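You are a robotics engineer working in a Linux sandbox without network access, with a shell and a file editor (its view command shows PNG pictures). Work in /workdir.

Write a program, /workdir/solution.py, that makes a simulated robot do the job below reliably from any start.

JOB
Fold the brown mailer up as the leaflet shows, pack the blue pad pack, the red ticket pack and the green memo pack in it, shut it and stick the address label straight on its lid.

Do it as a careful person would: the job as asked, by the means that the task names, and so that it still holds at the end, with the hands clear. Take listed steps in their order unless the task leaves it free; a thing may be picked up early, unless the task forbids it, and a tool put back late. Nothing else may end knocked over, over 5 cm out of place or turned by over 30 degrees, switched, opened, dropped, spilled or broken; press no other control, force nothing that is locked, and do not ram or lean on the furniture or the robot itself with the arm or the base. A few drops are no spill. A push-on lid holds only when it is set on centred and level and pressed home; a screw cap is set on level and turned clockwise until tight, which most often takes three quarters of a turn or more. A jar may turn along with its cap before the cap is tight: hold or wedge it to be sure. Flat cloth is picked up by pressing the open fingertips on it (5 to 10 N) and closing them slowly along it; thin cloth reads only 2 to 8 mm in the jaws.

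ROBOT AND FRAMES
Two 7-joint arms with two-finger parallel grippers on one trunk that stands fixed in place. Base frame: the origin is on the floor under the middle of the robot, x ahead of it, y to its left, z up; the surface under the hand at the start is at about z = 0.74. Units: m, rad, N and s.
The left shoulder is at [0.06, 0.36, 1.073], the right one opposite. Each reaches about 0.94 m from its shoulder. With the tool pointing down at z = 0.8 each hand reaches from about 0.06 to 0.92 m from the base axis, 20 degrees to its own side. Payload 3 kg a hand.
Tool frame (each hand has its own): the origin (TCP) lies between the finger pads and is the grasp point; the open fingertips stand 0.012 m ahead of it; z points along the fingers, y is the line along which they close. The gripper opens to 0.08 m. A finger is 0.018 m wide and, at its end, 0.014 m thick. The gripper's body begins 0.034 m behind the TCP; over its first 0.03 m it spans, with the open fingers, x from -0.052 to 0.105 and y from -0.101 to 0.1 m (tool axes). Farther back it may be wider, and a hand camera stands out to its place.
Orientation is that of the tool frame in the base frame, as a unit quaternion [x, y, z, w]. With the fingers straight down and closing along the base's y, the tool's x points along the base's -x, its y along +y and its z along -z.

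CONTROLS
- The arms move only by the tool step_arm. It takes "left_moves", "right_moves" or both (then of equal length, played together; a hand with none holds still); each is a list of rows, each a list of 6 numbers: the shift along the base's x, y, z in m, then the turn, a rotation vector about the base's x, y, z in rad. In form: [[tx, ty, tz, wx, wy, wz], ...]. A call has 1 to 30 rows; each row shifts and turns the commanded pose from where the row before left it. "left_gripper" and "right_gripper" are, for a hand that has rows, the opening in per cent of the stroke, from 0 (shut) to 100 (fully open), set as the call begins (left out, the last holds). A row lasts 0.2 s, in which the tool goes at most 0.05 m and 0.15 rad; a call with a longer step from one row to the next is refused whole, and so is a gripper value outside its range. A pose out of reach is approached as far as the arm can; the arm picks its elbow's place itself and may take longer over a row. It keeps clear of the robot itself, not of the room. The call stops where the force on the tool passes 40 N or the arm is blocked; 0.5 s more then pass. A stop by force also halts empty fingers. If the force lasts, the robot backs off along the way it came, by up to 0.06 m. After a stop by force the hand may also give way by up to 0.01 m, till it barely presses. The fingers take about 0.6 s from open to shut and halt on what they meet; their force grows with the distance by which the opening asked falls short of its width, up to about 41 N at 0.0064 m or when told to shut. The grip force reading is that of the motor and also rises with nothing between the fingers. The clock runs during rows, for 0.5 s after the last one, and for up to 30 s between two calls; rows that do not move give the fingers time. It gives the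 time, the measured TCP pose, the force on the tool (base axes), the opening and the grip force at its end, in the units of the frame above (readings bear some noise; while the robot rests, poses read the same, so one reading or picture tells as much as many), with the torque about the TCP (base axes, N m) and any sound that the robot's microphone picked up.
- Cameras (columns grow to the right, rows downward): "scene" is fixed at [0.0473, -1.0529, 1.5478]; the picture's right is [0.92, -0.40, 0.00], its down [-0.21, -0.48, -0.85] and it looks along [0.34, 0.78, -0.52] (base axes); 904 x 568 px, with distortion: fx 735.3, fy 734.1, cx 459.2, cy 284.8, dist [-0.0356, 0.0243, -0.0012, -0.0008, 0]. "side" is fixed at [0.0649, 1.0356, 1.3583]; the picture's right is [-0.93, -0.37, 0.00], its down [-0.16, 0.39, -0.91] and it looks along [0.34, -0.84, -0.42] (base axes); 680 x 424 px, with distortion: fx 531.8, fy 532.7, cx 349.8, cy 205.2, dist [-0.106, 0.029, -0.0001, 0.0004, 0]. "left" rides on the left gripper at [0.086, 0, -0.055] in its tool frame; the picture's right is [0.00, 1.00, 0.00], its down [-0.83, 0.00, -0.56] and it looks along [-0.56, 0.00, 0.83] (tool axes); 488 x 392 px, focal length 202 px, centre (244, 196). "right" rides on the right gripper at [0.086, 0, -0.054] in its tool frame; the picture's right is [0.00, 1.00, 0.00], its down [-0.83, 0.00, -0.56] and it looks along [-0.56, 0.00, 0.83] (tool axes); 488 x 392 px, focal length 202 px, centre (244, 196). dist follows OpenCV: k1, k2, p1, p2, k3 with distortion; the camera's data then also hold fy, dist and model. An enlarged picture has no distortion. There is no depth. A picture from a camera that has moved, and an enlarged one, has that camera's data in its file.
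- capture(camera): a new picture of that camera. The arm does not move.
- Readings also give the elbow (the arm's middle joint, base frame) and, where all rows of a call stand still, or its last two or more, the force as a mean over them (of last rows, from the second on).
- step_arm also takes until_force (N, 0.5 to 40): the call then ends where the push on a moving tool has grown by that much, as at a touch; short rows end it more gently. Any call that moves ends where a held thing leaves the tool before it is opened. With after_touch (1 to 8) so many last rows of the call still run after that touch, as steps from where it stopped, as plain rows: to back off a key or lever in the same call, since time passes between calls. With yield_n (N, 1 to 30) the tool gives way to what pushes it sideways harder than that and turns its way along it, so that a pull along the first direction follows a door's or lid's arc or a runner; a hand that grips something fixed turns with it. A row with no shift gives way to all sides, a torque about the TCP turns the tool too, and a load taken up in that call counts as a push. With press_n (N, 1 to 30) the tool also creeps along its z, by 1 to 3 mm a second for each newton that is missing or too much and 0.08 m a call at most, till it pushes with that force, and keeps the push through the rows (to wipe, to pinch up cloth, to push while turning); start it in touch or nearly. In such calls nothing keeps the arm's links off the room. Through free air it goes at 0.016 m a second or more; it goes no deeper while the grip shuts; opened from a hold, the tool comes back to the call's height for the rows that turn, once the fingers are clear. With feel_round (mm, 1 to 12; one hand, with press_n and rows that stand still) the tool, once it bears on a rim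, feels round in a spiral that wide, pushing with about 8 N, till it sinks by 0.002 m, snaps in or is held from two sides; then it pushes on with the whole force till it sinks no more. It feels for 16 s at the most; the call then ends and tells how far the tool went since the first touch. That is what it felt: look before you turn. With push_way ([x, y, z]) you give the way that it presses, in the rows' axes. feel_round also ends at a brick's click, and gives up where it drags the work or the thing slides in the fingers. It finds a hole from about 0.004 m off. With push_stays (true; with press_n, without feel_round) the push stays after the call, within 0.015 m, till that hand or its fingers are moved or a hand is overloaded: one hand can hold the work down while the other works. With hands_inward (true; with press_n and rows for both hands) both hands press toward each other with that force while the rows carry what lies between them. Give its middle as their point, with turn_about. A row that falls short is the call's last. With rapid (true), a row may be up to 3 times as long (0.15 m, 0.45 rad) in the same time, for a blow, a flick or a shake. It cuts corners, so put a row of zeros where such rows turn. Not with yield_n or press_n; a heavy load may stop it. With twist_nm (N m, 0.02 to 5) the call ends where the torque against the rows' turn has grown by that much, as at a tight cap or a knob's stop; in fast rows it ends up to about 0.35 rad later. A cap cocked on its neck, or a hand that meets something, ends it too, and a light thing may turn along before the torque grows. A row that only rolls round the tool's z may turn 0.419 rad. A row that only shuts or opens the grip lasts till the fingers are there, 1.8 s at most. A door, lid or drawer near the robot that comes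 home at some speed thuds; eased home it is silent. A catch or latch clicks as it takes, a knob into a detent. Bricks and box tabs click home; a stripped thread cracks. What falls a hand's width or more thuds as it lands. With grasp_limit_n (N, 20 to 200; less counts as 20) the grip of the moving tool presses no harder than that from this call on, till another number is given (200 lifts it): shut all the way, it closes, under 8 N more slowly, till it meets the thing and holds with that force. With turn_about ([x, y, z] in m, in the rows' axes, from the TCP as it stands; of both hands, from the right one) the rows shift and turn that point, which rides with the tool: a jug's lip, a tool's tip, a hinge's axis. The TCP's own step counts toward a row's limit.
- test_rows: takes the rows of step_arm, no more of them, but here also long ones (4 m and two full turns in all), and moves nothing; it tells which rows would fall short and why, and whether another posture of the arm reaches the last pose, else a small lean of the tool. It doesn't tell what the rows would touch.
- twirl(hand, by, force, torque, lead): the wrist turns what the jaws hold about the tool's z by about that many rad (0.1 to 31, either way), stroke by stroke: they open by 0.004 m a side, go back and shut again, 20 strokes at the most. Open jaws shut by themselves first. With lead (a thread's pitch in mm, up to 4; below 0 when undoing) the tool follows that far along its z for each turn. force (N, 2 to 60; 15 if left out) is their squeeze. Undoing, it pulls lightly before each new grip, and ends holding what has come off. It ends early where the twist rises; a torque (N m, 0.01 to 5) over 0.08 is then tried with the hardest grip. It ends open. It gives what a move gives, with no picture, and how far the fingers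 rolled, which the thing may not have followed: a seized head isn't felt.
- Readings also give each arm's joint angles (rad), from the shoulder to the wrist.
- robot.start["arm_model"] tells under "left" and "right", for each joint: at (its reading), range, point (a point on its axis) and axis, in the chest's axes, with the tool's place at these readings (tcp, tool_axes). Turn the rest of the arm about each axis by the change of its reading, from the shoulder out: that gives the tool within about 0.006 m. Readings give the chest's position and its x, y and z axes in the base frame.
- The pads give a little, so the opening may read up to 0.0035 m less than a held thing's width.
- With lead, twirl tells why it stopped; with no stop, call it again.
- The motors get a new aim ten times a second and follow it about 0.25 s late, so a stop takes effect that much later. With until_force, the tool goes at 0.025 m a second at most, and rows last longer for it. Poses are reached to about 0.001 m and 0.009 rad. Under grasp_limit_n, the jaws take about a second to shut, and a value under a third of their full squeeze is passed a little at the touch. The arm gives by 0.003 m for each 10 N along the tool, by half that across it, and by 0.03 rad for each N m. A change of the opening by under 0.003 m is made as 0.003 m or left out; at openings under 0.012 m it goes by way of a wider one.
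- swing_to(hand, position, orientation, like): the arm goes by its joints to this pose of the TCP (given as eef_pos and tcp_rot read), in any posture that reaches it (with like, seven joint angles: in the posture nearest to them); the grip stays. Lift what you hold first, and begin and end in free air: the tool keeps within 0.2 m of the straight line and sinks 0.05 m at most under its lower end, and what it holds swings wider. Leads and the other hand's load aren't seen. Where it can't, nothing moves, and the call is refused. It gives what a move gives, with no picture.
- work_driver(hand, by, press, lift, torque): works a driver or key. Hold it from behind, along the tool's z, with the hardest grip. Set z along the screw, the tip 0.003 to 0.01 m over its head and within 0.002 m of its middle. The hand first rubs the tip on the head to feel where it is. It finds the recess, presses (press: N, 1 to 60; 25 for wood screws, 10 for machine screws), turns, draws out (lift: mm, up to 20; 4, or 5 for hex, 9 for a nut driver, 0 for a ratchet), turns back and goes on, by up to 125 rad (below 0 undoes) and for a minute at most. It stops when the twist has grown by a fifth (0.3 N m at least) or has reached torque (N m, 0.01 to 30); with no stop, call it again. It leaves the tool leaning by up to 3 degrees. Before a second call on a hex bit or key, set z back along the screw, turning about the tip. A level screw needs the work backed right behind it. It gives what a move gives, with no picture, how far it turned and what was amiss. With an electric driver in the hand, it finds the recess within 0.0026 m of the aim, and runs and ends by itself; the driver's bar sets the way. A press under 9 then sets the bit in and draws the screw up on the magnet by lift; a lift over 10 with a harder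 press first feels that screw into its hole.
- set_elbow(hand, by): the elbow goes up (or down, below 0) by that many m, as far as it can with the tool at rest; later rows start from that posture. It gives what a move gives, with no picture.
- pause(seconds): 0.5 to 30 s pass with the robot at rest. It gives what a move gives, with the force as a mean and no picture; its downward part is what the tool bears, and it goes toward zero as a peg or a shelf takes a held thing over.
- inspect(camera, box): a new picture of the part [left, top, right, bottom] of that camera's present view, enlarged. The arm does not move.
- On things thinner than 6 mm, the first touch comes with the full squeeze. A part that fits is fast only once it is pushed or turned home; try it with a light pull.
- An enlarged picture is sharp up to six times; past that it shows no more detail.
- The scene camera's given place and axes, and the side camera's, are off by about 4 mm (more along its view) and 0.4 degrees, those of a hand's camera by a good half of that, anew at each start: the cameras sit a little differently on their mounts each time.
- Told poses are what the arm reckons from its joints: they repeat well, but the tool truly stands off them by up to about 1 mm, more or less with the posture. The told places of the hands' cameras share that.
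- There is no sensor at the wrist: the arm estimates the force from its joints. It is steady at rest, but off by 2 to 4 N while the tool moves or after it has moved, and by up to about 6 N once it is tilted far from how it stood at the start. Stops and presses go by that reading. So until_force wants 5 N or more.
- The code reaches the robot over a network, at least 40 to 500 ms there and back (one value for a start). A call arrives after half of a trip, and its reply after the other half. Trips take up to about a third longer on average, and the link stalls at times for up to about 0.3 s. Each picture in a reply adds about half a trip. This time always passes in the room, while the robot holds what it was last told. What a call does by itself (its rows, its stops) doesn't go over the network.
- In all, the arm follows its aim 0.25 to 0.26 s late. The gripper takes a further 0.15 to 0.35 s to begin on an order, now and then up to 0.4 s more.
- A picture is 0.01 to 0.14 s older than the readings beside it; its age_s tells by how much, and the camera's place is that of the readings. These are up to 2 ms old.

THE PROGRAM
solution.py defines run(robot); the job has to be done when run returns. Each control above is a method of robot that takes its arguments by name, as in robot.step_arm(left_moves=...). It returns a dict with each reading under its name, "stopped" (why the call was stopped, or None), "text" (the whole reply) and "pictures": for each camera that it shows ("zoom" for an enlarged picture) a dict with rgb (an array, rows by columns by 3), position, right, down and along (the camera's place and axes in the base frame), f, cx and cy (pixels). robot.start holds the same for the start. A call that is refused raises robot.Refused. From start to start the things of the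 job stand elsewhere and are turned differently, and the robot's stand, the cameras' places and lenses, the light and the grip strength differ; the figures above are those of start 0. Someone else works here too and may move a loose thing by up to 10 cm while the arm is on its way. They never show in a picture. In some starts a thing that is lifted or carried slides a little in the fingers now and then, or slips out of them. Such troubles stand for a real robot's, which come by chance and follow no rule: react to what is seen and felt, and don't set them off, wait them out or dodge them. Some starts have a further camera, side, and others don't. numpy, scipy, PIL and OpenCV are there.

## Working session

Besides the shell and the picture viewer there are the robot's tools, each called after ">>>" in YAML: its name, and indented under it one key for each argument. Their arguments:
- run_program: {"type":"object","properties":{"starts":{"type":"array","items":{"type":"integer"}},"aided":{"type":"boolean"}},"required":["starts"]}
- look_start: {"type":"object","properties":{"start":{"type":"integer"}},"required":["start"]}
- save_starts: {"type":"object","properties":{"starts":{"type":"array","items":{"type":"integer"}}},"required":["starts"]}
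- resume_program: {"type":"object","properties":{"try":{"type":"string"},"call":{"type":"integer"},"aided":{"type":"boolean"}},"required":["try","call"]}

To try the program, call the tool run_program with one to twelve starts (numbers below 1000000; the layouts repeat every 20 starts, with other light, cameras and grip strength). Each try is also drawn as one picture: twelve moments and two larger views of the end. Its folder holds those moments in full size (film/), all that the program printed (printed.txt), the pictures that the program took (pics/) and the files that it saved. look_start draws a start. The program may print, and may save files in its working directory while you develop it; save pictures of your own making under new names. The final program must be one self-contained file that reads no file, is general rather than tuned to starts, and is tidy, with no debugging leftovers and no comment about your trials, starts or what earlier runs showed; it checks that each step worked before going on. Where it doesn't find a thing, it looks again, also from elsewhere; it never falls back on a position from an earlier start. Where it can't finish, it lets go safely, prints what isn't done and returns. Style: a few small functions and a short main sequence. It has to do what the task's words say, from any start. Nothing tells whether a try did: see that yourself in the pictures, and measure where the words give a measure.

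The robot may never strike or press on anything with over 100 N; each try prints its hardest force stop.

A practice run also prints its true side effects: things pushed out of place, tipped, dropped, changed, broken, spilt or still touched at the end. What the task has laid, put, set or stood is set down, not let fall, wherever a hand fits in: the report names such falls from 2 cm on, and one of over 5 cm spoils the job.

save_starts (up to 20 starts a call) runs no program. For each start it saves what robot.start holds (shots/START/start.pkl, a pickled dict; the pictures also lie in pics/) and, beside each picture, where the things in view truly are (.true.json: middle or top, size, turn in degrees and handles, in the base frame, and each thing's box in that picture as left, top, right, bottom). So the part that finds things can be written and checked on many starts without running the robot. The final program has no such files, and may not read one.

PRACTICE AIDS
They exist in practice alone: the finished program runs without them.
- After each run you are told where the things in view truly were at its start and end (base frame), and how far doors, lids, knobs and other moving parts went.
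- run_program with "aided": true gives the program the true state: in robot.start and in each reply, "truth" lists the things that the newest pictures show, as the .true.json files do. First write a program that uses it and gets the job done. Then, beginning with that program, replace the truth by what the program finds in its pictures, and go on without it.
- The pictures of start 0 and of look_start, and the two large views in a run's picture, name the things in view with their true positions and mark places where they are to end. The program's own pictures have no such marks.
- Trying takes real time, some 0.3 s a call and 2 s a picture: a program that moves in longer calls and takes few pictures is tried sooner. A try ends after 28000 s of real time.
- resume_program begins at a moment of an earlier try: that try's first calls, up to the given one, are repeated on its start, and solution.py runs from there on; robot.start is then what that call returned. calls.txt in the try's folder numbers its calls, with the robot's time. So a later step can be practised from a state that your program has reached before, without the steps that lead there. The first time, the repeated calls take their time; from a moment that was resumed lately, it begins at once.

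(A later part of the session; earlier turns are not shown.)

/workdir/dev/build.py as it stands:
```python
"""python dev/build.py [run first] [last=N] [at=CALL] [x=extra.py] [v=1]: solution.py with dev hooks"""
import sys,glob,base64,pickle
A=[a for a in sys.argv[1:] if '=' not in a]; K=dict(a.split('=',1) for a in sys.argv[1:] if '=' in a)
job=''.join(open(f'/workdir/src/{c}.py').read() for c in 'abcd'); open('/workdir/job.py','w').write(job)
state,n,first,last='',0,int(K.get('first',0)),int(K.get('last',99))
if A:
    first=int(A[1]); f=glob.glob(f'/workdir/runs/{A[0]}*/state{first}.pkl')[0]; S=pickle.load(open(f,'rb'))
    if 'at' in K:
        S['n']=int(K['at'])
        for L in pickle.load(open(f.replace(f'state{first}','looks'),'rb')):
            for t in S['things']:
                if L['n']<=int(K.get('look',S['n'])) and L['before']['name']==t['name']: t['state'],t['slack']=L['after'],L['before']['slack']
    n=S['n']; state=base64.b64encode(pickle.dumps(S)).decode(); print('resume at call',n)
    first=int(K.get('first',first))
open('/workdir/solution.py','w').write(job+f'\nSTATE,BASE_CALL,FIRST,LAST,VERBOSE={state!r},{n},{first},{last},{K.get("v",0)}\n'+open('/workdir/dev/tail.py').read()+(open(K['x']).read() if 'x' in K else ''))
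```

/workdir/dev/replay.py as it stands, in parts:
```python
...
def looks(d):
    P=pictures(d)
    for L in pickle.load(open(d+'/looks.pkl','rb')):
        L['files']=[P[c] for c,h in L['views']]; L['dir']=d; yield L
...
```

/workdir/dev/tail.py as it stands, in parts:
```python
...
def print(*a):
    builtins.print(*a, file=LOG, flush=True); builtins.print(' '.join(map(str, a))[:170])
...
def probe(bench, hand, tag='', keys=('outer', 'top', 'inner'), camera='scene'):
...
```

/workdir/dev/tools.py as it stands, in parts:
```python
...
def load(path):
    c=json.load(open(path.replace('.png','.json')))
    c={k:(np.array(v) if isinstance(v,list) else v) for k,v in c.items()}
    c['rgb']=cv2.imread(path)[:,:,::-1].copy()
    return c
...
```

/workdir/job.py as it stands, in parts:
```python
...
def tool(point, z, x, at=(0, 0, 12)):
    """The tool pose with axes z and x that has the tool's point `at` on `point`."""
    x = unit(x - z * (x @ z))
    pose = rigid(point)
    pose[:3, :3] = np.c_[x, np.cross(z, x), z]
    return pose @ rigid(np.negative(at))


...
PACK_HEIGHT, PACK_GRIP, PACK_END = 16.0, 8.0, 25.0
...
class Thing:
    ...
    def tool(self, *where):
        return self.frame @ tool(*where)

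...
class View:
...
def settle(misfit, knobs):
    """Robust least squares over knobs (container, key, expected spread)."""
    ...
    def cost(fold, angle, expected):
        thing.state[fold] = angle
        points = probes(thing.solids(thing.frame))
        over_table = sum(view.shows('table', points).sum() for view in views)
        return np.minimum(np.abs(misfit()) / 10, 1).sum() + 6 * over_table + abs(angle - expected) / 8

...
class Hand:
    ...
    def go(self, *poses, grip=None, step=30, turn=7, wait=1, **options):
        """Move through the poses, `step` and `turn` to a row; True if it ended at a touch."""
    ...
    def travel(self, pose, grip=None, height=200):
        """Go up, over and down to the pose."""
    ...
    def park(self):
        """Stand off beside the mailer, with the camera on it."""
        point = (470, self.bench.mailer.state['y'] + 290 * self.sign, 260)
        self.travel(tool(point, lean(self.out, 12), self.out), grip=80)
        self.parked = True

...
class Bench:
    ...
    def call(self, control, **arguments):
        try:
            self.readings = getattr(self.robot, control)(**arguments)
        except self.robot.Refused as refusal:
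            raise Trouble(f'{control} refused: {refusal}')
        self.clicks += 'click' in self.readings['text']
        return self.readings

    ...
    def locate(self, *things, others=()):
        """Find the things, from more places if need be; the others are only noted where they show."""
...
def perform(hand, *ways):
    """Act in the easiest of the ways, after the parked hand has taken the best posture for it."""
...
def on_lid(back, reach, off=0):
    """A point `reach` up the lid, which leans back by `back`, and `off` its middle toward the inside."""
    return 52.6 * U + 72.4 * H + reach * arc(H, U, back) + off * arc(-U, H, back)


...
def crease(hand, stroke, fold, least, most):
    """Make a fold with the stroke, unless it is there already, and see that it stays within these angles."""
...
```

>>> run_program:
  starts: [21,27,30,33]
  aided: true

```text
start 21: the program ran to its end; ended at 1282 s after 577 calls; force stops 1, the hardest at 40 N; side effects: none; picture: runs/086_start21/film.png
truly, at the start (base frame, m): brown mailer middle [0.408, -0.011, 0.741], turned -88.0 degrees; blue pad pack middle [0.54, 0.321, 0.748], turned -169.0 degrees; brown mailer inside top [0.412, -0.011, 0.743], turned -88.0 degrees; red ticket pack middle [0.585, 0.218, 0.748], turned -166.0 degrees; green memo pack middle [0.34, 0.358, 0.748], turned 65.0 degrees; address label middle [0.501, -0.231, 0.816], turned -75.0 degrees; label feeder middle [0.552, -0.217, 0.777], turned -75.0 degrees; brown mailer right lid wing middle [0.583, -0.102, 0.741], turned to 0.0 degrees (shut 90.0, open 0.0); brown mailer right back ear middle [0.497, -0.11, 0.741], turned to 0.0 degrees (shut 90.0, open 0.0); brown mailer lid middle [0.58, -0.004, 0.741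], turned to -0.0 degrees (shut 90.0, open 0.0); brown mailer tuck flap middle [0.661, 0.0, 0.741], turned to -0.0 degrees (shut 90.0, open 0.0); brown mailer back wall middle [0.495, -0.007, 0.741], turned to -0.0 degrees (shut 90.0, open 0.0); brown mailer right wall top middle [0.414, -0.169, 0.741], turned to -0.0 degrees (shut 90.0, open 0.0); brown mailer right outer wall middle [0.413, -0.13, 0.741], turned to -0.0 degrees (shut 90.0, open 0.0); brown mailer right inner wall middle [0.416, -0.207, 0.741], turned to -0.0 degrees (shut 90.0, open 0.0); brown mailer left inner wall middle [0.399, 0.185, 0.741], turned to -0.0 degrees (shut 90.0, open 0.0)
truly, at the end (base frame, m): brown mailer middle [0.482, 0.034, 0.741], turned -77.0 degrees; blue pad pack middle [0.496, 0.029, 0.751], turned -83.0 degrees; brown mailer inside top [0.486, 0.034, 0.743], turned -77.0 degrees; red ticket pack middle [0.497, 0.03, 0.767], turned -83.0 degrees; green memo pack middle [0.495, 0.031, 0.783], turned 96.0 degrees; address label middle [0.49, 0.016, 0.812], turned -74.0 degrees; label feeder middle [0.552, -0.217, 0.777], turned -75.0 degrees; brown mailer right wall top middle [0.501, -0.044, 0.812], turned to 90.4 degrees (shut 90.0, open 0.0); brown mailer left wall top middle [0.463, 0.112, 0.812], turned to 94.7 degrees (shut 90.0, open 0.0); brown mailer right front ear middle [0.472, -0.051, 0.776], turned to 89.6 degrees (shut 90.0, open 0.0); brown mailer right outer wall middle [0.501, -0.048, 0.777], turned to 89.6 degrees (shut 90.0, open 0.0); brown mailer left outer wall middle [0.463, 0.115, 0.777], turned to 89.6 degrees (shut 90.0, open 0.0); brown mailer left back ear middle [0.491, 0.118, 0.775], turned to 89.5 degrees (shut 90.0, open 0.0); brown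 mailer right lid wing middle [0.501, -0.036, 0.784], turned to 89.2 degrees (shut 90.0, open 0.0); brown mailer left lid wing middle [0.467, 0.104, 0.784], turned to 89.2 degrees (shut 90.0, open 0.0); brown mailer right inner wall middle [0.5, -0.041, 0.778], turned to 89.0 degrees (shut 90.0, open 0.0)
truly, parts that move: brown mailer right lid wing turns from 90 (shut) to 0 (open) degrees: 0 at the start, -12.2 to 156.8 on the way, 89.2 at the end; brown mailer right back ear turns from 90 (shut) to 0 (open) degrees: 0 at the start, -20.2 to 167.8 on the way, 90 at the end; brown mailer lid turns from 90 (shut) to 0 (open) degrees: -0 at the start, -102.5 to 91.5 on the way, 91.5 at the end; brown mailer tuck flap turns from 90 (shut) to 0 (open) degrees: -0 at the start, -0 to 114.2 on the way, 88.1 at the end; brown mailer back wall turns from 90 (shut) to 0 (open) degrees: -0 at the start, -0 to 145.2 on the way, 91.1 at the end; brown mailer right wall top turns from 90 (shut) to 0 (open) degrees: -0 at the start, -0.6 to 99.2 on the way, 90.4 at the end; brown mailer right outer wall turns from 90 (shut) to 0 (open) degrees: -0 at the start, -0 to 90.4 on the way, 89.6 at the end; brown mailer right inner wall turns from 90 (shut) to 0 (open) degrees: -0 at the start, -0 to 119.5 on the way, 89 at the end
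   #37 fetch stopped in row 5 (left hand): the held thing left the tool; the commanded pose is now the  []
make room: the red ticket pack is not in the fingers
   #52 drag stopped in row 23 (left hand): the force on the tool passed its limit at 40 N (the reading []
   #277 lock_side stopped in row 5 (right hand): the held thing left the tool; the commanded pose is now the []
shut the lid: the fold "lid" stands at 76 degrees
END #577 1281s cpu 66

start 27: the program ran to its end; ended at 1113 s after 482 calls; force stops 3, the hardest at 53 N; side effects: none; picture: runs/086_start27/film.png
truly, at the start (base frame, m): brown mailer middle [0.492, -0.128, 0.741], turned -91.0 degrees; blue pad pack middle [0.752, 0.134, 0.748], turned 48.0 degrees; brown mailer inside top [0.496, -0.128, 0.743], turned -91.0 degrees; red ticket pack middle [0.393, 0.155, 0.748], turned 97.0 degrees; green memo pack middle [0.542, 0.174, 0.748], turned 7.0 degrees; address label middle [0.59, -0.323, 0.816], turned -101.0 degrees; label feeder middle [0.642, -0.333, 0.777], turned -101.0 degrees; brown mailer right back ear middle [0.576, -0.232, 0.741], turned to 0.0 degrees (shut 90.0, open 0.0); brown mailer right outer wall middle [0.49, -0.247, 0.741], turned to -0.0 degrees (shut 90.0, open 0.0); brown mailer right lid wing middle [0.662, -0.229, 0.741], turned to 0.0 degrees (shut 90.0, open 0.0); brown mailer right wall top middle [0.489, -0.286, 0.741], turned to -0.0 degrees (shut 90.0, open 0.0); brown mailer back wall middle [0.579, -0.129, 0.741], turned to -0.0 degrees (shut 90.0, open 0.0); brown mailer right inner wall middle [0.489, -0.324, 0.741], turned to -0.0 degrees (shut 90.0, open 0.0); brown mailer lid middle [0.664, -0.131, 0.741], turned to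 -0.0 degrees (shut 90.0, open 0.0); brown mailer right front ear middle [0.405, -0.23, 0.741], turned to -0.0 degrees (shut 90.0, open 0.0); brown mailer front wall middle [0.405, -0.127, 0.741], turned to 0.0 degrees (shut 90.0, open 0.0)
truly, at the end (base frame, m): brown mailer middle [0.399, -0.029, 0.741], turned -30.0 degrees; blue pad pack middle [0.408, -0.024, 0.751], turned 144.0 degrees; brown mailer inside top [0.401, -0.025, 0.743], turned -30.0 degrees; red ticket pack middle [0.4, -0.044, 0.767], turned -36.0 degrees; green memo pack middle [0.41, -0.023, 0.783], turned 148.0 degrees; address label middle [0.59, -0.323, 0.816], turned -101.0 degrees; brown mailer right lid wing middle [0.471, -0.049, 0.858], turned to 89.3 degrees (shut 90.0, open 0.0); brown mailer tuck flap middle [0.402, -0.024, 0.916], turned to 72.9 degrees (shut 90.0, open 0.0); brown mailer right wall top middle [0.469, -0.069, 0.813], turned to 89.6 degrees (shut 90.0, open 0.0); label feeder middle [0.642, -0.333, 0.777], turned -101.0 degrees; brown mailer right front ear middle [0.454, -0.094, 0.776], turned to 89.8 degrees (shut 90.0, open 0.0); brown mailer right outer wall middle [0.472, -0.07, 0.777], turned to 89.6 degrees (shut 90.0, open 0.0); brown mailer right inner wall middle [0.466, -0.067, 0.778], turned to 89.8 degrees (shut 90.0, open 0.0); brown mailer front wall middle [0.374, -0.074, 0.777], turned to 89.4 degrees (shut 90.0, open 0.0); brown mailer lid middle [0.421, 0.009, 0.862], turned to 7.0 degrees (shut 90.0, open 0.0); brown mailer right back ear middle [0.483, -0.044, 0.775], turned to 90.0 degrees (shut 90.0, open 0.0)
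truly, parts that move: brown mailer right back ear turns from 90 (shut) to 0 (open) degrees: 0 at the start, -19.2 to 167.1 on the way, 90 at the end; brown mailer right outer wall turns from 90 (shut) to 0 (open) degrees: -0 at the start, -0 to 90.4 on the way, 89.6 at the end; brown mailer right lid wing turns from 90 (shut) to 0 (open) degrees: 0 at the start, -12.3 to 162.3 on the way, 89.3 at the end; brown mailer right wall top turns from 90 (shut) to 0 (open) degrees: -0 at the start, -0.4 to 98.9 on the way, 89.6 at the end; brown mailer back wall turns from 90 (shut) to 0 (open) degrees: -0 at the start, -0 to 144.8 on the way, 90.8 at the end; brown mailer right inner wall turns from 90 (shut) to 0 (open) degrees: -0 at the start, -0 to 115.7 on the way, 89.8 at the end; brown mailer lid turns from 90 (shut) to 0 (open) degrees: -0 at the start, -103.5 to 21.3 on the way, 7 at the end; brown mailer right front ear turns from 90 (shut) to 0 (open) degrees: -0 at the start, -10.8 to 155.4 on the way, 89.8 at the end
   #440 lower_lid stopped in row 29 (left hand): the force on the tool passed its limit at 47 N (the reading []
shut the lid: left hand: stopped in row 29 (left hand): the force on the tool passed its limit at 47 N (the readings are from after the stop); the commanded pose is now t
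   #458 tuck_in stopped in row 21 (left hand): the force on the tool passed its limit at 47 N (the reading []
shut the lid: left hand: stopped in row 21 (left hand): the force on the tool passed its limit at 47 N (the readings are from after the stop); the commanded pose is now t
   #476 lower_lid stopped in row 30 (left hand): the force on the tool passed its limit at 53 N (the reading []
shut the lid: left hand: stopped in row 30 (left hand): the force on the tool passed its limit at 53 N (the readings are from after the stop); the commanded pose is now t
NOT DONE

start 30: the program ran to its end; ended at 1407 s after 544 calls; force stops 2, the hardest at 42 N; side effects: none; picture: runs/086_start30/film.png
truly, at the start (base frame, m): brown mailer middle [0.527, -0.008, 0.741], turned -105.0 degrees; blue pad pack middle [0.729, 0.252, 0.748], turned 151.0 degrees; brown mailer inside top [0.531, -0.009, 0.743], turned -105.0 degrees; red ticket pack middle [0.733, 0.136, 0.748], turned 30.0 degrees; green memo pack middle [0.49, 0.24, 0.748], turned 83.0 degrees; address label middle [0.643, -0.294, 0.816], turned -89.0 degrees; label feeder middle [0.696, -0.293, 0.777], turned -89.0 degrees; brown mailer right back ear middle [0.583, -0.13, 0.741], turned to 0.0 degrees (shut 90.0, open 0.0); brown mailer right lid wing middle [0.667, -0.147, 0.741], turned to 0.0 degrees (shut 90.0, open 0.0); brown mailer right wall top middle [0.486, -0.161, 0.741], turned to -0.0 degrees (shut 90.0, open 0.0); brown mailer right inner wall middle [0.477, -0.198, 0.741], turned to -0.0 degrees (shut 90.0, open 0.0); brown mailer right outer wall middle [0.496, -0.123, 0.741], turned to -0.0 degrees (shut 90.0, open 0.0); brown mailer left inner wall middle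 [0.577, 0.181, 0.741], turned to -0.0 degrees (shut 90.0, open 0.0); brown mailer left front ear middle [0.47, 0.113, 0.741], turned to -0.0 degrees (shut 90.0, open 0.0); brown mailer left wall top middle [0.567, 0.144, 0.741], turned to -0.0 degrees (shut 90.0, open 0.0); brown mailer back wall middle [0.611, -0.031, 0.741], turned to -0.0 degrees (shut 90.0, open 0.0)
truly, at the end (base frame, m): brown mailer middle [0.502, 0.003, 0.741], turned -69.0 degrees; blue pad pack middle [0.514, -0.001, 0.751], turned -73.0 degrees; brown mailer inside top [0.506, 0.004, 0.743], turned -69.0 degrees; red ticket pack middle [0.514, 0.0, 0.767], turned 107.0 degrees; green memo pack middle [0.513, 0.001, 0.783], turned 106.0 degrees; address label middle [0.51, -0.012, 0.812], turned -67.0 degrees; brown mailer left wall top middle [0.474, 0.077, 0.812], turned to 93.6 degrees (shut 90.0, open 0.0); brown mailer right wall top middle [0.531, -0.072, 0.812], turned to 90.8 degrees (shut 90.0, open 0.0); brown mailer right front ear middle [0.504, -0.083, 0.776], turned to 89.6 degrees (shut 90.0, open 0.0); brown mailer left back ear middle [0.5, 0.087, 0.775], turned to 89.5 degrees (shut 90.0, open 0.0); brown mailer left outer wall middle [0.472, 0.081, 0.777], turned to 89.6 degrees (shut 90.0, open 0.0); brown mailer left lid wing middle [0.479, 0.071, 0.784], turned to 89.2 degrees (shut 90.0, open 0.0); brown mailer right outer wall middle [0.532, -0.075, 0.777], turned to 89.6 degrees (shut 90.0, open 0.0); brown mailer left inner wall middle [0.475, 0.074, 0.777], turned to 85.8 degrees (shut 90.0, open 0.0); brown mailer right lid wing middle [0.53, -0.064, 0.784], turned to 90.1 degrees (shut 90.0, open 0.0); brown mailer right inner wall middle [0.53, -0.069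, 0.778], turned to 88.6 degrees (shut 90.0, open 0.0)
truly, parts that move: brown mailer right back ear turns from 90 (shut) to 0 (open) degrees: 0 at the start, -20.7 to 168.3 on the way, 90 at the end; brown mailer right lid wing turns from 90 (shut) to 0 (open) degrees: 0 at the start, -12.6 to 160.6 on the way, 90.1 at the end; brown mailer right wall top turns from 90 (shut) to 0 (open) degrees: -0 at the start, -0.5 to 98.3 on the way, 90.8 at the end; brown mailer right inner wall turns from 90 (shut) to 0 (open) degrees: -0 at the start, -0 to 115 on the way, 88.6 at the end; brown mailer right outer wall turns from 90 (shut) to 0 (open) degrees: -0 at the start, -0 to 90.4 on the way, 89.6 at the end; brown mailer left inner wall turns from 90 (shut) to 0 (open) degrees: -0 at the start, -0 to 110.8 on the way, 85.8 at the end; brown mailer left front ear turns from 90 (shut) to 0 (open) degrees: -0 at the start, -11.2 to 154.8 on the way, 89.5 at the end; brown mailer left wall top turns from 90 (shut) to 0 (open) degrees: -0 at the start, -0 to 93.9 on the way, 93.6 at the end
   #195 lock_side stopped in row 5 (left hand): the held thing left the tool; the commanded pose is now the  []
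   #260 lock_side stopped in row 5 (right hand): the held thing left the tool; the commanded pose is now the []
   #420 lower_lid stopped in row 28 (right hand): the force on the tool passed its limit at 42 N (the readin []
shut the lid: left hand: stopped in row 28 (right hand): the force on the tool passed its limit at 42 N (the readings are from after the stop); the commanded pose is now 
END #544 1406s cpu 62

start 33: the program ran to its end; ended at 1196 s after 540 calls; force stops 0; side effects: none; picture: runs/086_start33/film.png
truly, at the start (base frame, m): brown mailer middle [0.482, -0.123, 0.741], turned -90.0 degrees; blue pad pack middle [0.568, 0.219, 0.748], turned 45.0 degrees; brown mailer inside top [0.486, -0.123, 0.743], turned -90.0 degrees; red ticket pack middle [0.665, 0.099, 0.748], turned -166.0 degrees; green memo pack middle [0.38, 0.184, 0.748], turned 84.0 degrees; address label middle [0.566, -0.334, 0.816], turned -83.0 degrees; brown mailer left inner wall middle [0.483, 0.073, 0.741], turned to -0.0 degrees (shut 90.0, open 0.0); label feeder middle [0.619, -0.328, 0.777], turned -83.0 degrees; brown mailer left wall top middle [0.483, 0.035, 0.741], turned to -0.0 degrees (shut 90.0, open 0.0); brown mailer left back ear middle [0.568, -0.021, 0.741], turned to 0.0 degrees (shut 90.0, open 0.0); brown mailer right inner wall middle [0.481, -0.319, 0.741], turned to -0.0 degrees (shut 90.0, open 0.0); brown mailer right wall top middle [0.481, -0.281, 0.741], turned to -0.0 degrees (shut 90.0, open 0.0); brown mailer left lid wing middle [0.655, -0.026, 0.741], turned to 0.0 degrees (shut 90.0, open 0.0); brown mailer right outer wall middle [0.482, -0.242, 0.741], turned to -0.0 degrees (shut 90.0, open 0.0); brown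 mailer left outer wall middle [0.483, -0.004, 0.741], turned to -0.0 degrees (shut 90.0, open 0.0); brown mailer right back ear middle [0.567, -0.226, 0.741], turned to 0.0 degrees (shut 90.0, open 0.0)
truly, at the end (base frame, m): brown mailer middle [0.505, 0.001, 0.741], turned -81.0 degrees; blue pad pack middle [0.506, -0.005, 0.751], turned 100.0 degrees; brown mailer inside top [0.509, 0.002, 0.743], turned -81.0 degrees; red ticket pack middle [0.505, -0.004, 0.767], turned -81.0 degrees; green memo pack middle [0.505, -0.003, 0.783], turned 100.0 degrees; address label middle [0.511, -0.015, 0.812], turned -80.0 degrees; label feeder middle [0.619, -0.328, 0.777], turned -84.0 degrees; brown mailer right wall top middle [0.518, -0.078, 0.812], turned to 90.9 degrees (shut 90.0, open 0.0); brown mailer left wall top middle [0.492, 0.08, 0.812], turned to 93.7 degrees (shut 90.0, open 0.0); brown mailer right front ear middle [0.489, -0.082, 0.776], turned to 89.5 degrees (shut 90.0, open 0.0); brown mailer left outer wall middle [0.491, 0.084, 0.777], turned to 89.6 degrees (shut 90.0, open 0.0); brown mailer right outer wall middle [0.519, -0.081, 0.777], turned to 89.6 degrees (shut 90.0, open 0.0); brown mailer left lid wing middle [0.495, 0.073, 0.784], turned to 89.2 degrees (shut 90.0, open 0.0); brown mailer right lid wing middle [0.519, -0.07, 0.784], turned to 89.2 degrees (shut 90.0, open 0.0); brown mailer left back ear middle [0.52, 0.085, 0.775], turned to 89.5 degrees (shut 90.0, open 0.0); brown mailer right inner wall middle [0.518, -0.074, 0.778], turned to 88.6 degrees (shut 90.0, open 0.0)
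truly, parts that move: brown mailer left inner wall turns from 90 (shut) to 0 (open) degrees: -0 at the start, -0 to 109.8 on the way, 85.7 at the end; brown mailer left wall top turns from 90 (shut) to 0 (open) degrees: -0 at the start, -0 to 94.9 on the way, 93.7 at the end; brown mailer left back ear turns from 90 (shut) to 0 (open) degrees: 0 at the start, -19.2 to 151.2 on the way, 89.5 at the end; brown mailer right inner wall turns from 90 (shut) to 0 (open) degrees: -0 at the start, -0 to 110.2 on the way, 88.6 at the end; brown mailer right wall top turns from 90 (shut) to 0 (open) degrees: -0 at the start, -0.6 to 99.1 on the way, 90.9 at the end; brown mailer left lid wing turns from 90 (shut) to 0 (open) degrees: 0 at the start, -1.5 to 155.6 on the way, 89.2 at the end; brown mailer right outer wall turns from 90 (shut) to 0 (open) degrees: -0 at the start, -0 to 90.4 on the way, 89.6 at the end; brown mailer left outer wall turns from 90 (shut) to 0 (open) degrees: -0 at the start, -0 to 90.3 on the way, 89.6 at the end
   #279 lock_side stopped in row 4 (right hand): the held thing left the tool; the commanded pose is now the []
END #540 1196s cpu 58
```

```bash
cd /workdir; cat > dev/wings.py <<'E'
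import sys,glob,pickle
for d in sorted(glob.glob(f'/workdir/runs/{sys.argv[1]}*')):
    o=[];last=None
    for L in pickle.load(open(d+'/looks.pkl','rb')):
        T=L['truth']; w=tuple(round(T[k]['now']) if k in T else None for k in('brown mailer right lid wing','brown mailer left lid wing','brown mailer lid'))
        if L['before']['colour']=='brown' and (w[0] or 0)>40 and w!=last: o.append(f"#{L['n']}:{w[0]}/{w[1]}/{w[2]}"); last=w
    print(d[-7:],*o)
E
python dev/wings.py 086; python dev/wings.py 079; python dev/wings.py 085; for s in 21 27 30; do sed -n '/== 9/,/== 10/p' runs/086_start$s/log.txt | grep -v "pin_rim\|work\|shut the lid:" | cut -c1-125 | head -9; done
```

```text
start21 #310:87/-1/-1 #315:86/-1/-1 #325:86/None/-1 #334:87/86/-1 #345:87/86/-56 #368:86/84/-57 #373:86/None/-57 #394:86/84/-56 #412:86/84/-57 #430:86/83/-56 #439:86/None/-56 #447:87/None/11 #452:87/86/11 #460:87/None/11 #467:88/87/30 #476:89/None/90 #480:89/89/90 #482:89/89/None #485:89/89/90 #494:89/89/92 #518:89/None/92 #543:89/89/92
start27 #320:90/0/-1 #335:90/None/-1 #344:90/89/-1 #354:90/88/-57 #376:90/87/-57 #381:90/None/-57 #397:90/87/-57 #430:90/83/-57 #438:90/None/-57 #448:90/83/5 #456:90/None/5 #466:89/82/-6 #474:89/None/-6
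start30 #293:90/0/-1 #308:90/None/-1 #317:90/88/-1 #327:90/88/-57 #350:90/86/-57 #355:90/None/-57 #374:90/86/-57 #410:90/83/-57 #418:90/None/-57 #428:90/85/7 #436:90/None/7 #445:90/None/90 #449:90/89/90 #451:90/89/None #454:90/89/90 #462:90/89/92 #485:90/None/92 #510:90/89/92
start33 #308:87/-1/-1 #323:87/None/-1 #332:87/86/-1 #342:87/86/-56 #364:87/85/-57 #369:87/None/-57 #388:87/85/-57 #424:87/85/-56 #432:87/None/-56 #440:87/None/23 #449:89/None/90 #453:89/89/90 #455:89/89/None #458:89/89/90 #469:89/89/92
_start1
start20
start29 #333:94/-1/-1 #348:93/None/-1 #357:94/92/-1 #367:94/91/-56 #395:94/None/-56 #414:94/91/-56 #433:94/101/-56 #496:94/None/-56 #520:94/102/-56 #528:94/None/-56 #535:94/101/30 #544:94/None/82 #548:94/101/82 #550:94/101/None #553:94/101/82 #561:94/101/92 #573:94/None/92 #598:94/101/92
start37 #298:93/-1/-1 #321:99/-1/-1 #336:99/None/-1 #345:99/96/-1 #350:99/95/-1 #360:99/None/-1 #368:99/100/-1 #382:99/None/-1 #390:99/102/-1
start20 #330:96/-1/-1 #345:96/None/-1 #354:96/93/-1 #364:96/93/-57 #391:96/None/-57 #410:96/93/-57 #425:96/101/-57 #443:96/102/-57 #451:96/None/-57 #458:96/102/30 #471:96/None/30 #478:96/102/35 #487:96/None/80 #492:96/102/80 #500:96/None/80
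== 9 shut the lid #428 989s cpu 57
 #430 989s shut_lid brown [462.   -5.6  -8.1] q1.00 s0.82 err[ 0.   1.4 -0.1] lwing=92/83 rwing=92/86
 #447 1027s crease brown [422.1  11.3  14.6] q0.72 s0.88 err[ 4.1  5.3 -5.4] back=85/91 lid=76/11 tuck=64/59 rwing=92/87
 #452 1035s shut_lid brown [407.5  11.8  12.6] q0.66 s0.84 err[-1.5  1.8 -0.4] back=86/91 lid=75/11 tuck=75/59 lwing=92/86 lt
 #467 1069s crease brown [407.4  11.7  13.8] q0.99 s0.96 err[-1.6  1.7  0.8] lid=29/30 tuck=65/59 lwing=92/87 rwing=92/88
 #476 1090s crease brown [407.6  11.8  13.7] q1.00 s1.00 err[-1.4  0.8  0.7] lid=91/90 ltop=90/95
== 10 lay the label on the lid #478 1095s cpu 62
== 9 shut the lid #428 991s cpu 50
 #430 991s shut_lid brown [498.9 -31.1  -0.3] q1.00 s0.73 err[-0.1  0.9  0.7] lwing=92/83
   #440 lower_lid stopped in row 29 (left hand): the force on the tool passed its limit at 47 N (the reading []
 #448 1032s shut_lid brown [441.  -26.7  23.5] q0.96 s0.98 err[-1.   0.3  0.5] lid=5/5 lwing=92/83 ltop=90/95
   #458 tuck_in stopped in row 21 (left hand): the force on the tool passed its limit at 47 N (the reading []
 #466 1070s shut_lid brown [458.6   6.6  28.2] q0.82 s0.93 err[-1.4  0.6  0.2] back=94/89 lid=126/-6 tuck=66/73 lwing=92/82 l
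   #476 lower_lid stopped in row 30 (left hand): the force on the tool passed its limit at 53 N (the reading []
NOT DONE
== 9 shut the lid #408 1091s cpu 51
 #410 1091s shut_lid brown [500.2 -28.6  -0.9] q1.00 s0.75 err[0.2 0.4 0.1] lwing=92/83
   #420 lower_lid stopped in row 28 (right hand): the force on the tool passed its limit at 42 N (the readin []
 #428 1139s shut_lid brown [448.2 -22.4  18.7] q0.97 s1.00 err[-0.8  0.6 -0.3] lid=7/7 lwing=92/85
 #445 1180s crease brown [444.3 -22.6  20.8] q1.00 s0.96 err[-1.7  0.4 -0.2] lid=91/90
== 10 lay the label on the lid #447 1187s cpu 57
```

```bash
cd /workdir; python - <<'E'
import sys; sys.path.insert(0,'dev'); from sub import sub
sub('c','''def lower_lid(hand, box):''','''def nudge_wing(hand, box):
    """Tip the wing of the open lid inward, in case it has been brushed outward, where it would catch on the rim."""
    def at(v):
        return box.tool(on_lid(90 - box.state['back'] - box.state['lid'], 45, 45) + v * hand.out, -H, -U)

    hand.travel(at(112), 0, height=230)
    hand.go(at(62), at(85), step=6)
    hand.go(at(112))


def lower_lid(hand, box):''')
E
cat > dev/e.py <<'E'
def SETUP(bench):
    box = bench.mailer
    bench.locate(box); probe(bench, bench.left, keys=('left wing', 'right wing', 'lid'), camera='left')
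    for hand in bench.hands:
        perform(hand, lambda: (nudge_wing(hand, box), hand.park()))
        probe(bench, hand, keys=('left wing', 'right wing', 'lid'), camera=hand.name)
    bench.call('pause', seconds=20)
    probe(bench, hand, keys=('left wing', 'right wing', 'lid'), camera='right')
E
python dev/build.py 086_start27 9 last=10 x=dev/e.py
```

```text
resume at call 428
```

>>> resume_program:
  try: "086_start27"
  call: 428
  aided: true

```text
start 27: the program ran to its end; ended at 1107 s after 45 calls; force stops 0; side effects: none; picture: runs/087_start27/film.png
truly, at the start (base frame, m): brown mailer middle [0.492, -0.128, 0.741], turned -91.0 degrees; blue pad pack middle [0.752, 0.134, 0.748], turned 48.0 degrees; brown mailer inside top [0.496, -0.128, 0.743], turned -91.0 degrees; red ticket pack middle [0.393, 0.155, 0.748], turned 97.0 degrees; green memo pack middle [0.542, 0.174, 0.748], turned 7.0 degrees; address label middle [0.59, -0.323, 0.816], turned -101.0 degrees; label feeder middle [0.642, -0.333, 0.777], turned -101.0 degrees; brown mailer right back ear middle [0.576, -0.232, 0.741], turned to 0.0 degrees (shut 90.0, open 0.0); brown mailer right outer wall middle [0.49, -0.247, 0.741], turned to -0.0 degrees (shut 90.0, open 0.0); brown mailer right lid wing middle [0.662, -0.229, 0.741], turned to 0.0 degrees (shut 90.0, open 0.0); brown mailer right wall top middle [0.489, -0.286, 0.741], turned to -0.0 degrees (shut 90.0, open 0.0); brown mailer back wall middle [0.579, -0.129, 0.741], turned to -0.0 degrees (shut 90.0, open 0.0); brown mailer right inner wall middle [0.489, -0.324, 0.741], turned to -0.0 degrees (shut 90.0, open 0.0); brown mailer lid middle [0.664, -0.131, 0.741], turned to -0.0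 degrees (shut 90.0, open 0.0); brown mailer right front ear middle [0.405, -0.23, 0.741], turned to -0.0 degrees (shut 90.0, open 0.0); brown mailer front wall middle [0.405, -0.127, 0.741], turned to 0.0 degrees (shut 90.0, open 0.0)
truly, at the end (base frame, m): brown mailer middle [0.502, -0.034, 0.741], turned -91.0 degrees; blue pad pack middle [0.501, -0.035, 0.751], turned 89.0 degrees; brown mailer inside top [0.506, -0.034, 0.743], turned -91.0 degrees; red ticket pack middle [0.502, -0.034, 0.767], turned -90.0 degrees; green memo pack middle [0.501, -0.032, 0.783], turned 89.0 degrees; address label middle [0.59, -0.323, 0.816], turned -101.0 degrees; brown mailer right wall top middle [0.5, -0.114, 0.813], turned to 90.2 degrees (shut 90.0, open 0.0); label feeder middle [0.642, -0.333, 0.777], turned -101.0 degrees; brown mailer left wall top middle [0.503, 0.046, 0.813], turned to 89.4 degrees (shut 90.0, open 0.0); brown mailer right outer wall middle [0.5, -0.117, 0.777], turned to 89.6 degrees (shut 90.0, open 0.0); brown mailer right lid wing middle [0.501, -0.106, 0.787], turned to 90.0 degrees (shut 90.0, open 0.0); brown mailer left outer wall middle [0.503, 0.05, 0.777], turned to 89.6 degrees (shut 90.0, open 0.0); brown mailer right front ear middle [0.471, -0.113, 0.776], turned to 89.7 degrees (shut 90.0, open 0.0); brown mailer left lid wing middle [0.504, 0.039, 0.787], turned to 89.1 degrees (shut 90.0, open 0.0); brown mailer left front ear middle [0.474, 0.047, 0.776], turned to 89.5 degrees (shut 90.0, open 0.0); brown mailer right inner wall middle [0.5, -0.11, 0.778], turned to 89.2 degrees (shut 90.0, open 0.0)
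truly, parts that move: brown mailer right back ear turns from 90 (shut) to 0 (open) degrees: 0 at the start, -19.2 to 167.1 on the way, 90 at the end; brown mailer right outer wall turns from 90 (shut) to 0 (open) degrees: -0 at the start, -0 to 90.4 on the way, 89.6 at the end; brown mailer right lid wing turns from 90 (shut) to 0 (open) degrees: 0 at the start, -12.3 to 162.3 on the way, 90 at the end; brown mailer right wall top turns from 90 (shut) to 0 (open) degrees: -0 at the start, -0.4 to 98.9 on the way, 90.2 at the end; brown mailer back wall turns from 90 (shut) to 0 (open) degrees: -0 at the start, -0 to 144.8 on the way, 90.9 at the end; brown mailer right inner wall turns from 90 (shut) to 0 (open) degrees: -0 at the start, -0 to 115.7 on the way, 89.2 at the end; brown mailer lid turns from 90 (shut) to 0 (open) degrees: -0 at the start, -103.5 to 88.7 on the way, 88.7 at the end; brown mailer right front ear turns from 90 (shut) to 0 (open) degrees: -0 at the start, -10.8 to 155.4 on the way, 89.7 at the end
#431  83 90 nan bnan fnan t0 [ 0 -1  1] w80 g0 [1 1 0] 
#437  83 90 nan bnan fnan t0 [2 2 1] w80 g0 [ 1 -2 -1] 
#442  89 90 nan bnan fnan t0 [ 2 -3  1] w80 g0 [0 2 1] 
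#444  89 90 nan bnan fnan t0 [ 2 -3  1] w80 g0 [0 1 0] 
END #473 1107s cpu 4
```

```bash
cd /workdir; python - <<'E'
import sys; sys.path.insert(0,'dev'); from sub import sub
sub('c','''at(135, 19), at(143, 22.5), step=8, wait=8)
    hand.go(at(133, 15), ''','''at(137, 20), at(145.5, 24), step=8, wait=8)
    hand.go(at(135, 16), ''')
sub('d','''        bench.locate(box)
        crease(hand, lower_lid, 'lid', 5, 51)
''','''        bench.locate(box)
        if box.state['lid'] < -39:
            perform(hand, lambda: (nudge_wing(hand, box), hand.park()))
        if box.state['lid'] < 60:
            crease(hand, lower_lid, 'lid', 16, 50)
''')
sub('a','PACK_HEIGHT, PACK_GRIP, PACK_END = 16.0, 8.0, 25.0','PACK_HEIGHT, PACK_GRIP = 16.0, 8.0')
sub('a','''        self.length, self.width = length, width
''','''        self.length, self.width = length, width
        self.off_middle = length - 85
''')
sub('c','''    """Fingers across the pack near its end `along`, with the hand leaning that way by `tilt`."""
    return frame @ tool((pack.length / 2 - PACK_END) * along +''','''    """Fingers across the pack toward its end `along`, with the hand leaning that way by `tilt`."""
    return frame @ tool(pack.off_middle * along +''')
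sub('c','(pack.length - PACK_END)','(pack.length / 2 + pack.off_middle)')
sub('a','''    def cost(fold, angle, expected):
        thing.state[fold] = angle''','''    def cost(fold, angle):
        thing.state[fold] = angle''')
sub('a','abs(angle - expected) / 8','abs(angle - expected[fold]) / 8')
sub('a','''    for fold in thing.fresh:
        expected = thing.state[fold]
        thing.state[fold] = min(expected + np.arange(-100, 101, 10),
                                key=lambda angle: cost(fold, angle, expected))
    spreads''','''    spreads''')
sub('a','''    errors = np.abs(settle(misfit, knobs))
''','''    for _ in range(3):
        before = thing.place
        for fold in thing.fresh:
            thing.state[fold] = min(expected[fold] + np.arange(-100, 101, 10), key=lambda angle: cost(fold, angle))
        errors = np.abs(settle(misfit, knobs))
        if np.abs(thing.place - before).max() < 5:
            break
''')
sub('a','''    blur = [0.0]
''','''    blur, expected = [0.0], dict(thing.state)
''')
E
for s in 21 27 30 33; do echo $s; grep -h "fetch [brg]" runs/086_start$s/log.txt | cut -c1-95 | tail -3;  sed -n '/== 10/,$p' runs/086_start$s/log.txt | grep white | cut -c1-140; done
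```

```text
21
 #397 921s fetch red [588.3 220.8  14.4] q0.98 s0.67 err[0.3 0.8 0.4]
 #400 924s fetch red [588.1 220.9  14.6] q0.99 s0.67 err[0.1 0.9 0.6]
 #416 960s fetch green [338.8 359.2  65.5] q1.00 s0.79 err[-1.2  1.2  0.5]
 #480 1095s bring_label white [ 499.7 -229.5   15.3] q0.93 s1.00 err[-1.3  1.5  0.3] slope0 pitch0 z76
 #509 1148s peel white [ 501.7 -227.4   15.9] q0.87 s1.00 err[0.7 3.6 0.9] slope0 pitch0 z76
 #522 1173s straighten_label white [485.1  19.6  10.2] q0.74 s0.92 err[-1.9  4.6 -0.8] tilt34 slope31 pitch2 z121
 #524 1174s straighten_label white [486.8  23.9  13. ] q0.73 s0.92 err[-2.2  4.9 -2. ] tilt34 slope30 pitch3 z121
 #543 1218s press_label white [488.6  13.1  15.3] q0.84 s1.00 err[-1.4 -2.9 -0.7] tilt3 slope0 pitch0 z75
 #577 1281s press_label white [488.8  12.4  15.8] q0.80 s1.00 err[-1.2 -3.6 -0.2] tilt3 slope0 pitch0 z75
27
 #385 889s fetch blue [728.9 210.8 -45.1] q0.86 s0.67 err[-0.1  0.8 -0.1]
 #400 923s fetch red [531.  260.1   0.1] q1.00 s0.75 err[-1.   1.1 -0.9]
 #416 959s fetch green [628.  180.  -44.7] q1.00 s0.58 err[-2.   1.   0.3]
30
 #377 1008s fetch red [565.6 258.3   1.6] q1.00 s0.58 err[3.6 0.3 0.6]
 #380 1014s fetch red [564.5 257.5   1.3] q1.00 s0.75 err[ 2.5 -0.5  0.3]
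 #396 1054s fetch green [703.7 175.3 -26.6] q0.84 s0.62 err[ 2.7 -0.7  0.4]
 #449 1187s bring_label white [ 641.3 -294.4    1.3] q0.97 s1.00 err[-1.7 -0.4  0.3] slope0 pitch0 z76
 #476 1245s peel white [ 643.9 -292.5    1.7] q0.80 s1.00 err[0.9 1.5 0.7] slope0 pitch0 z76
 #489 1278s straighten_label white [510.7 -10.1  15.2] q0.77 s1.00 err[-1.3  1.9  0.2] tilt34 slope33 pitch1 z120
 #491 1280s straighten_label white [508.2  -6.2  21.1] q0.72 s0.92 err[-1.8  1.8 -0.9] tilt34 slope31 pitch2 z119
 #510 1329s press_label white [508.3 -15.8  22.4] q0.69 s1.00 err[-0.7 -4.8 -0.6] tilt3 slope0 pitch0 z75
 #544 1406s press_label white [508.5 -16.   22.2] q0.69 s1.00 err[-1.5 -4.  -0.8] tilt3 slope0 pitch0 z75
33
 #391 896s fetch red [552.9 261.1   2.8] q1.00 s0.75 err[ 1.9  0.1 -0.2]
 #394 899s fetch red [553.5 261.    2.4] q1.00 s0.75 err[ 2.5  0.  -0.6]
 #410 936s fetch green [328.6 217.4 -91.8] q1.00 s0.42 err[ 1.6 -4.6  0.2]
 #453 1032s bring_label white [ 564.8 -333.2    6.7] q0.98 s1.00 err[-1.2  0.8 -0.3] slope0 pitch0 z76
 #472 1061s peel white [ 566.5 -332.6    6.8] q0.76 s1.00 err[ 0.5  1.4 -0.2] slope0 pitch0 z76
 #485 1088s straighten_label white [509.6 -14.    3.7] q0.77 s0.92 err[-1.4  2.   0.7] tilt33 slope31 pitch-1 z121
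 #487 1089s straighten_label white [507.6  -9.    9.4] q0.74 s0.92 err[-1.4  2.   0.4] tilt34 slope30 pitch0 z120
 #506 1132s press_label white [509.2 -17.5   9.6] q0.83 s1.00 err[-0.8 -2.5 -0.4] tilt3 slope0 pitch0 z75
 #540 1196s press_label white [509.6 -17.6   9.7] q0.84 s1.00 err[-1.4 -2.6 -0.3] tilt3 slope0 pitch0 z75
```

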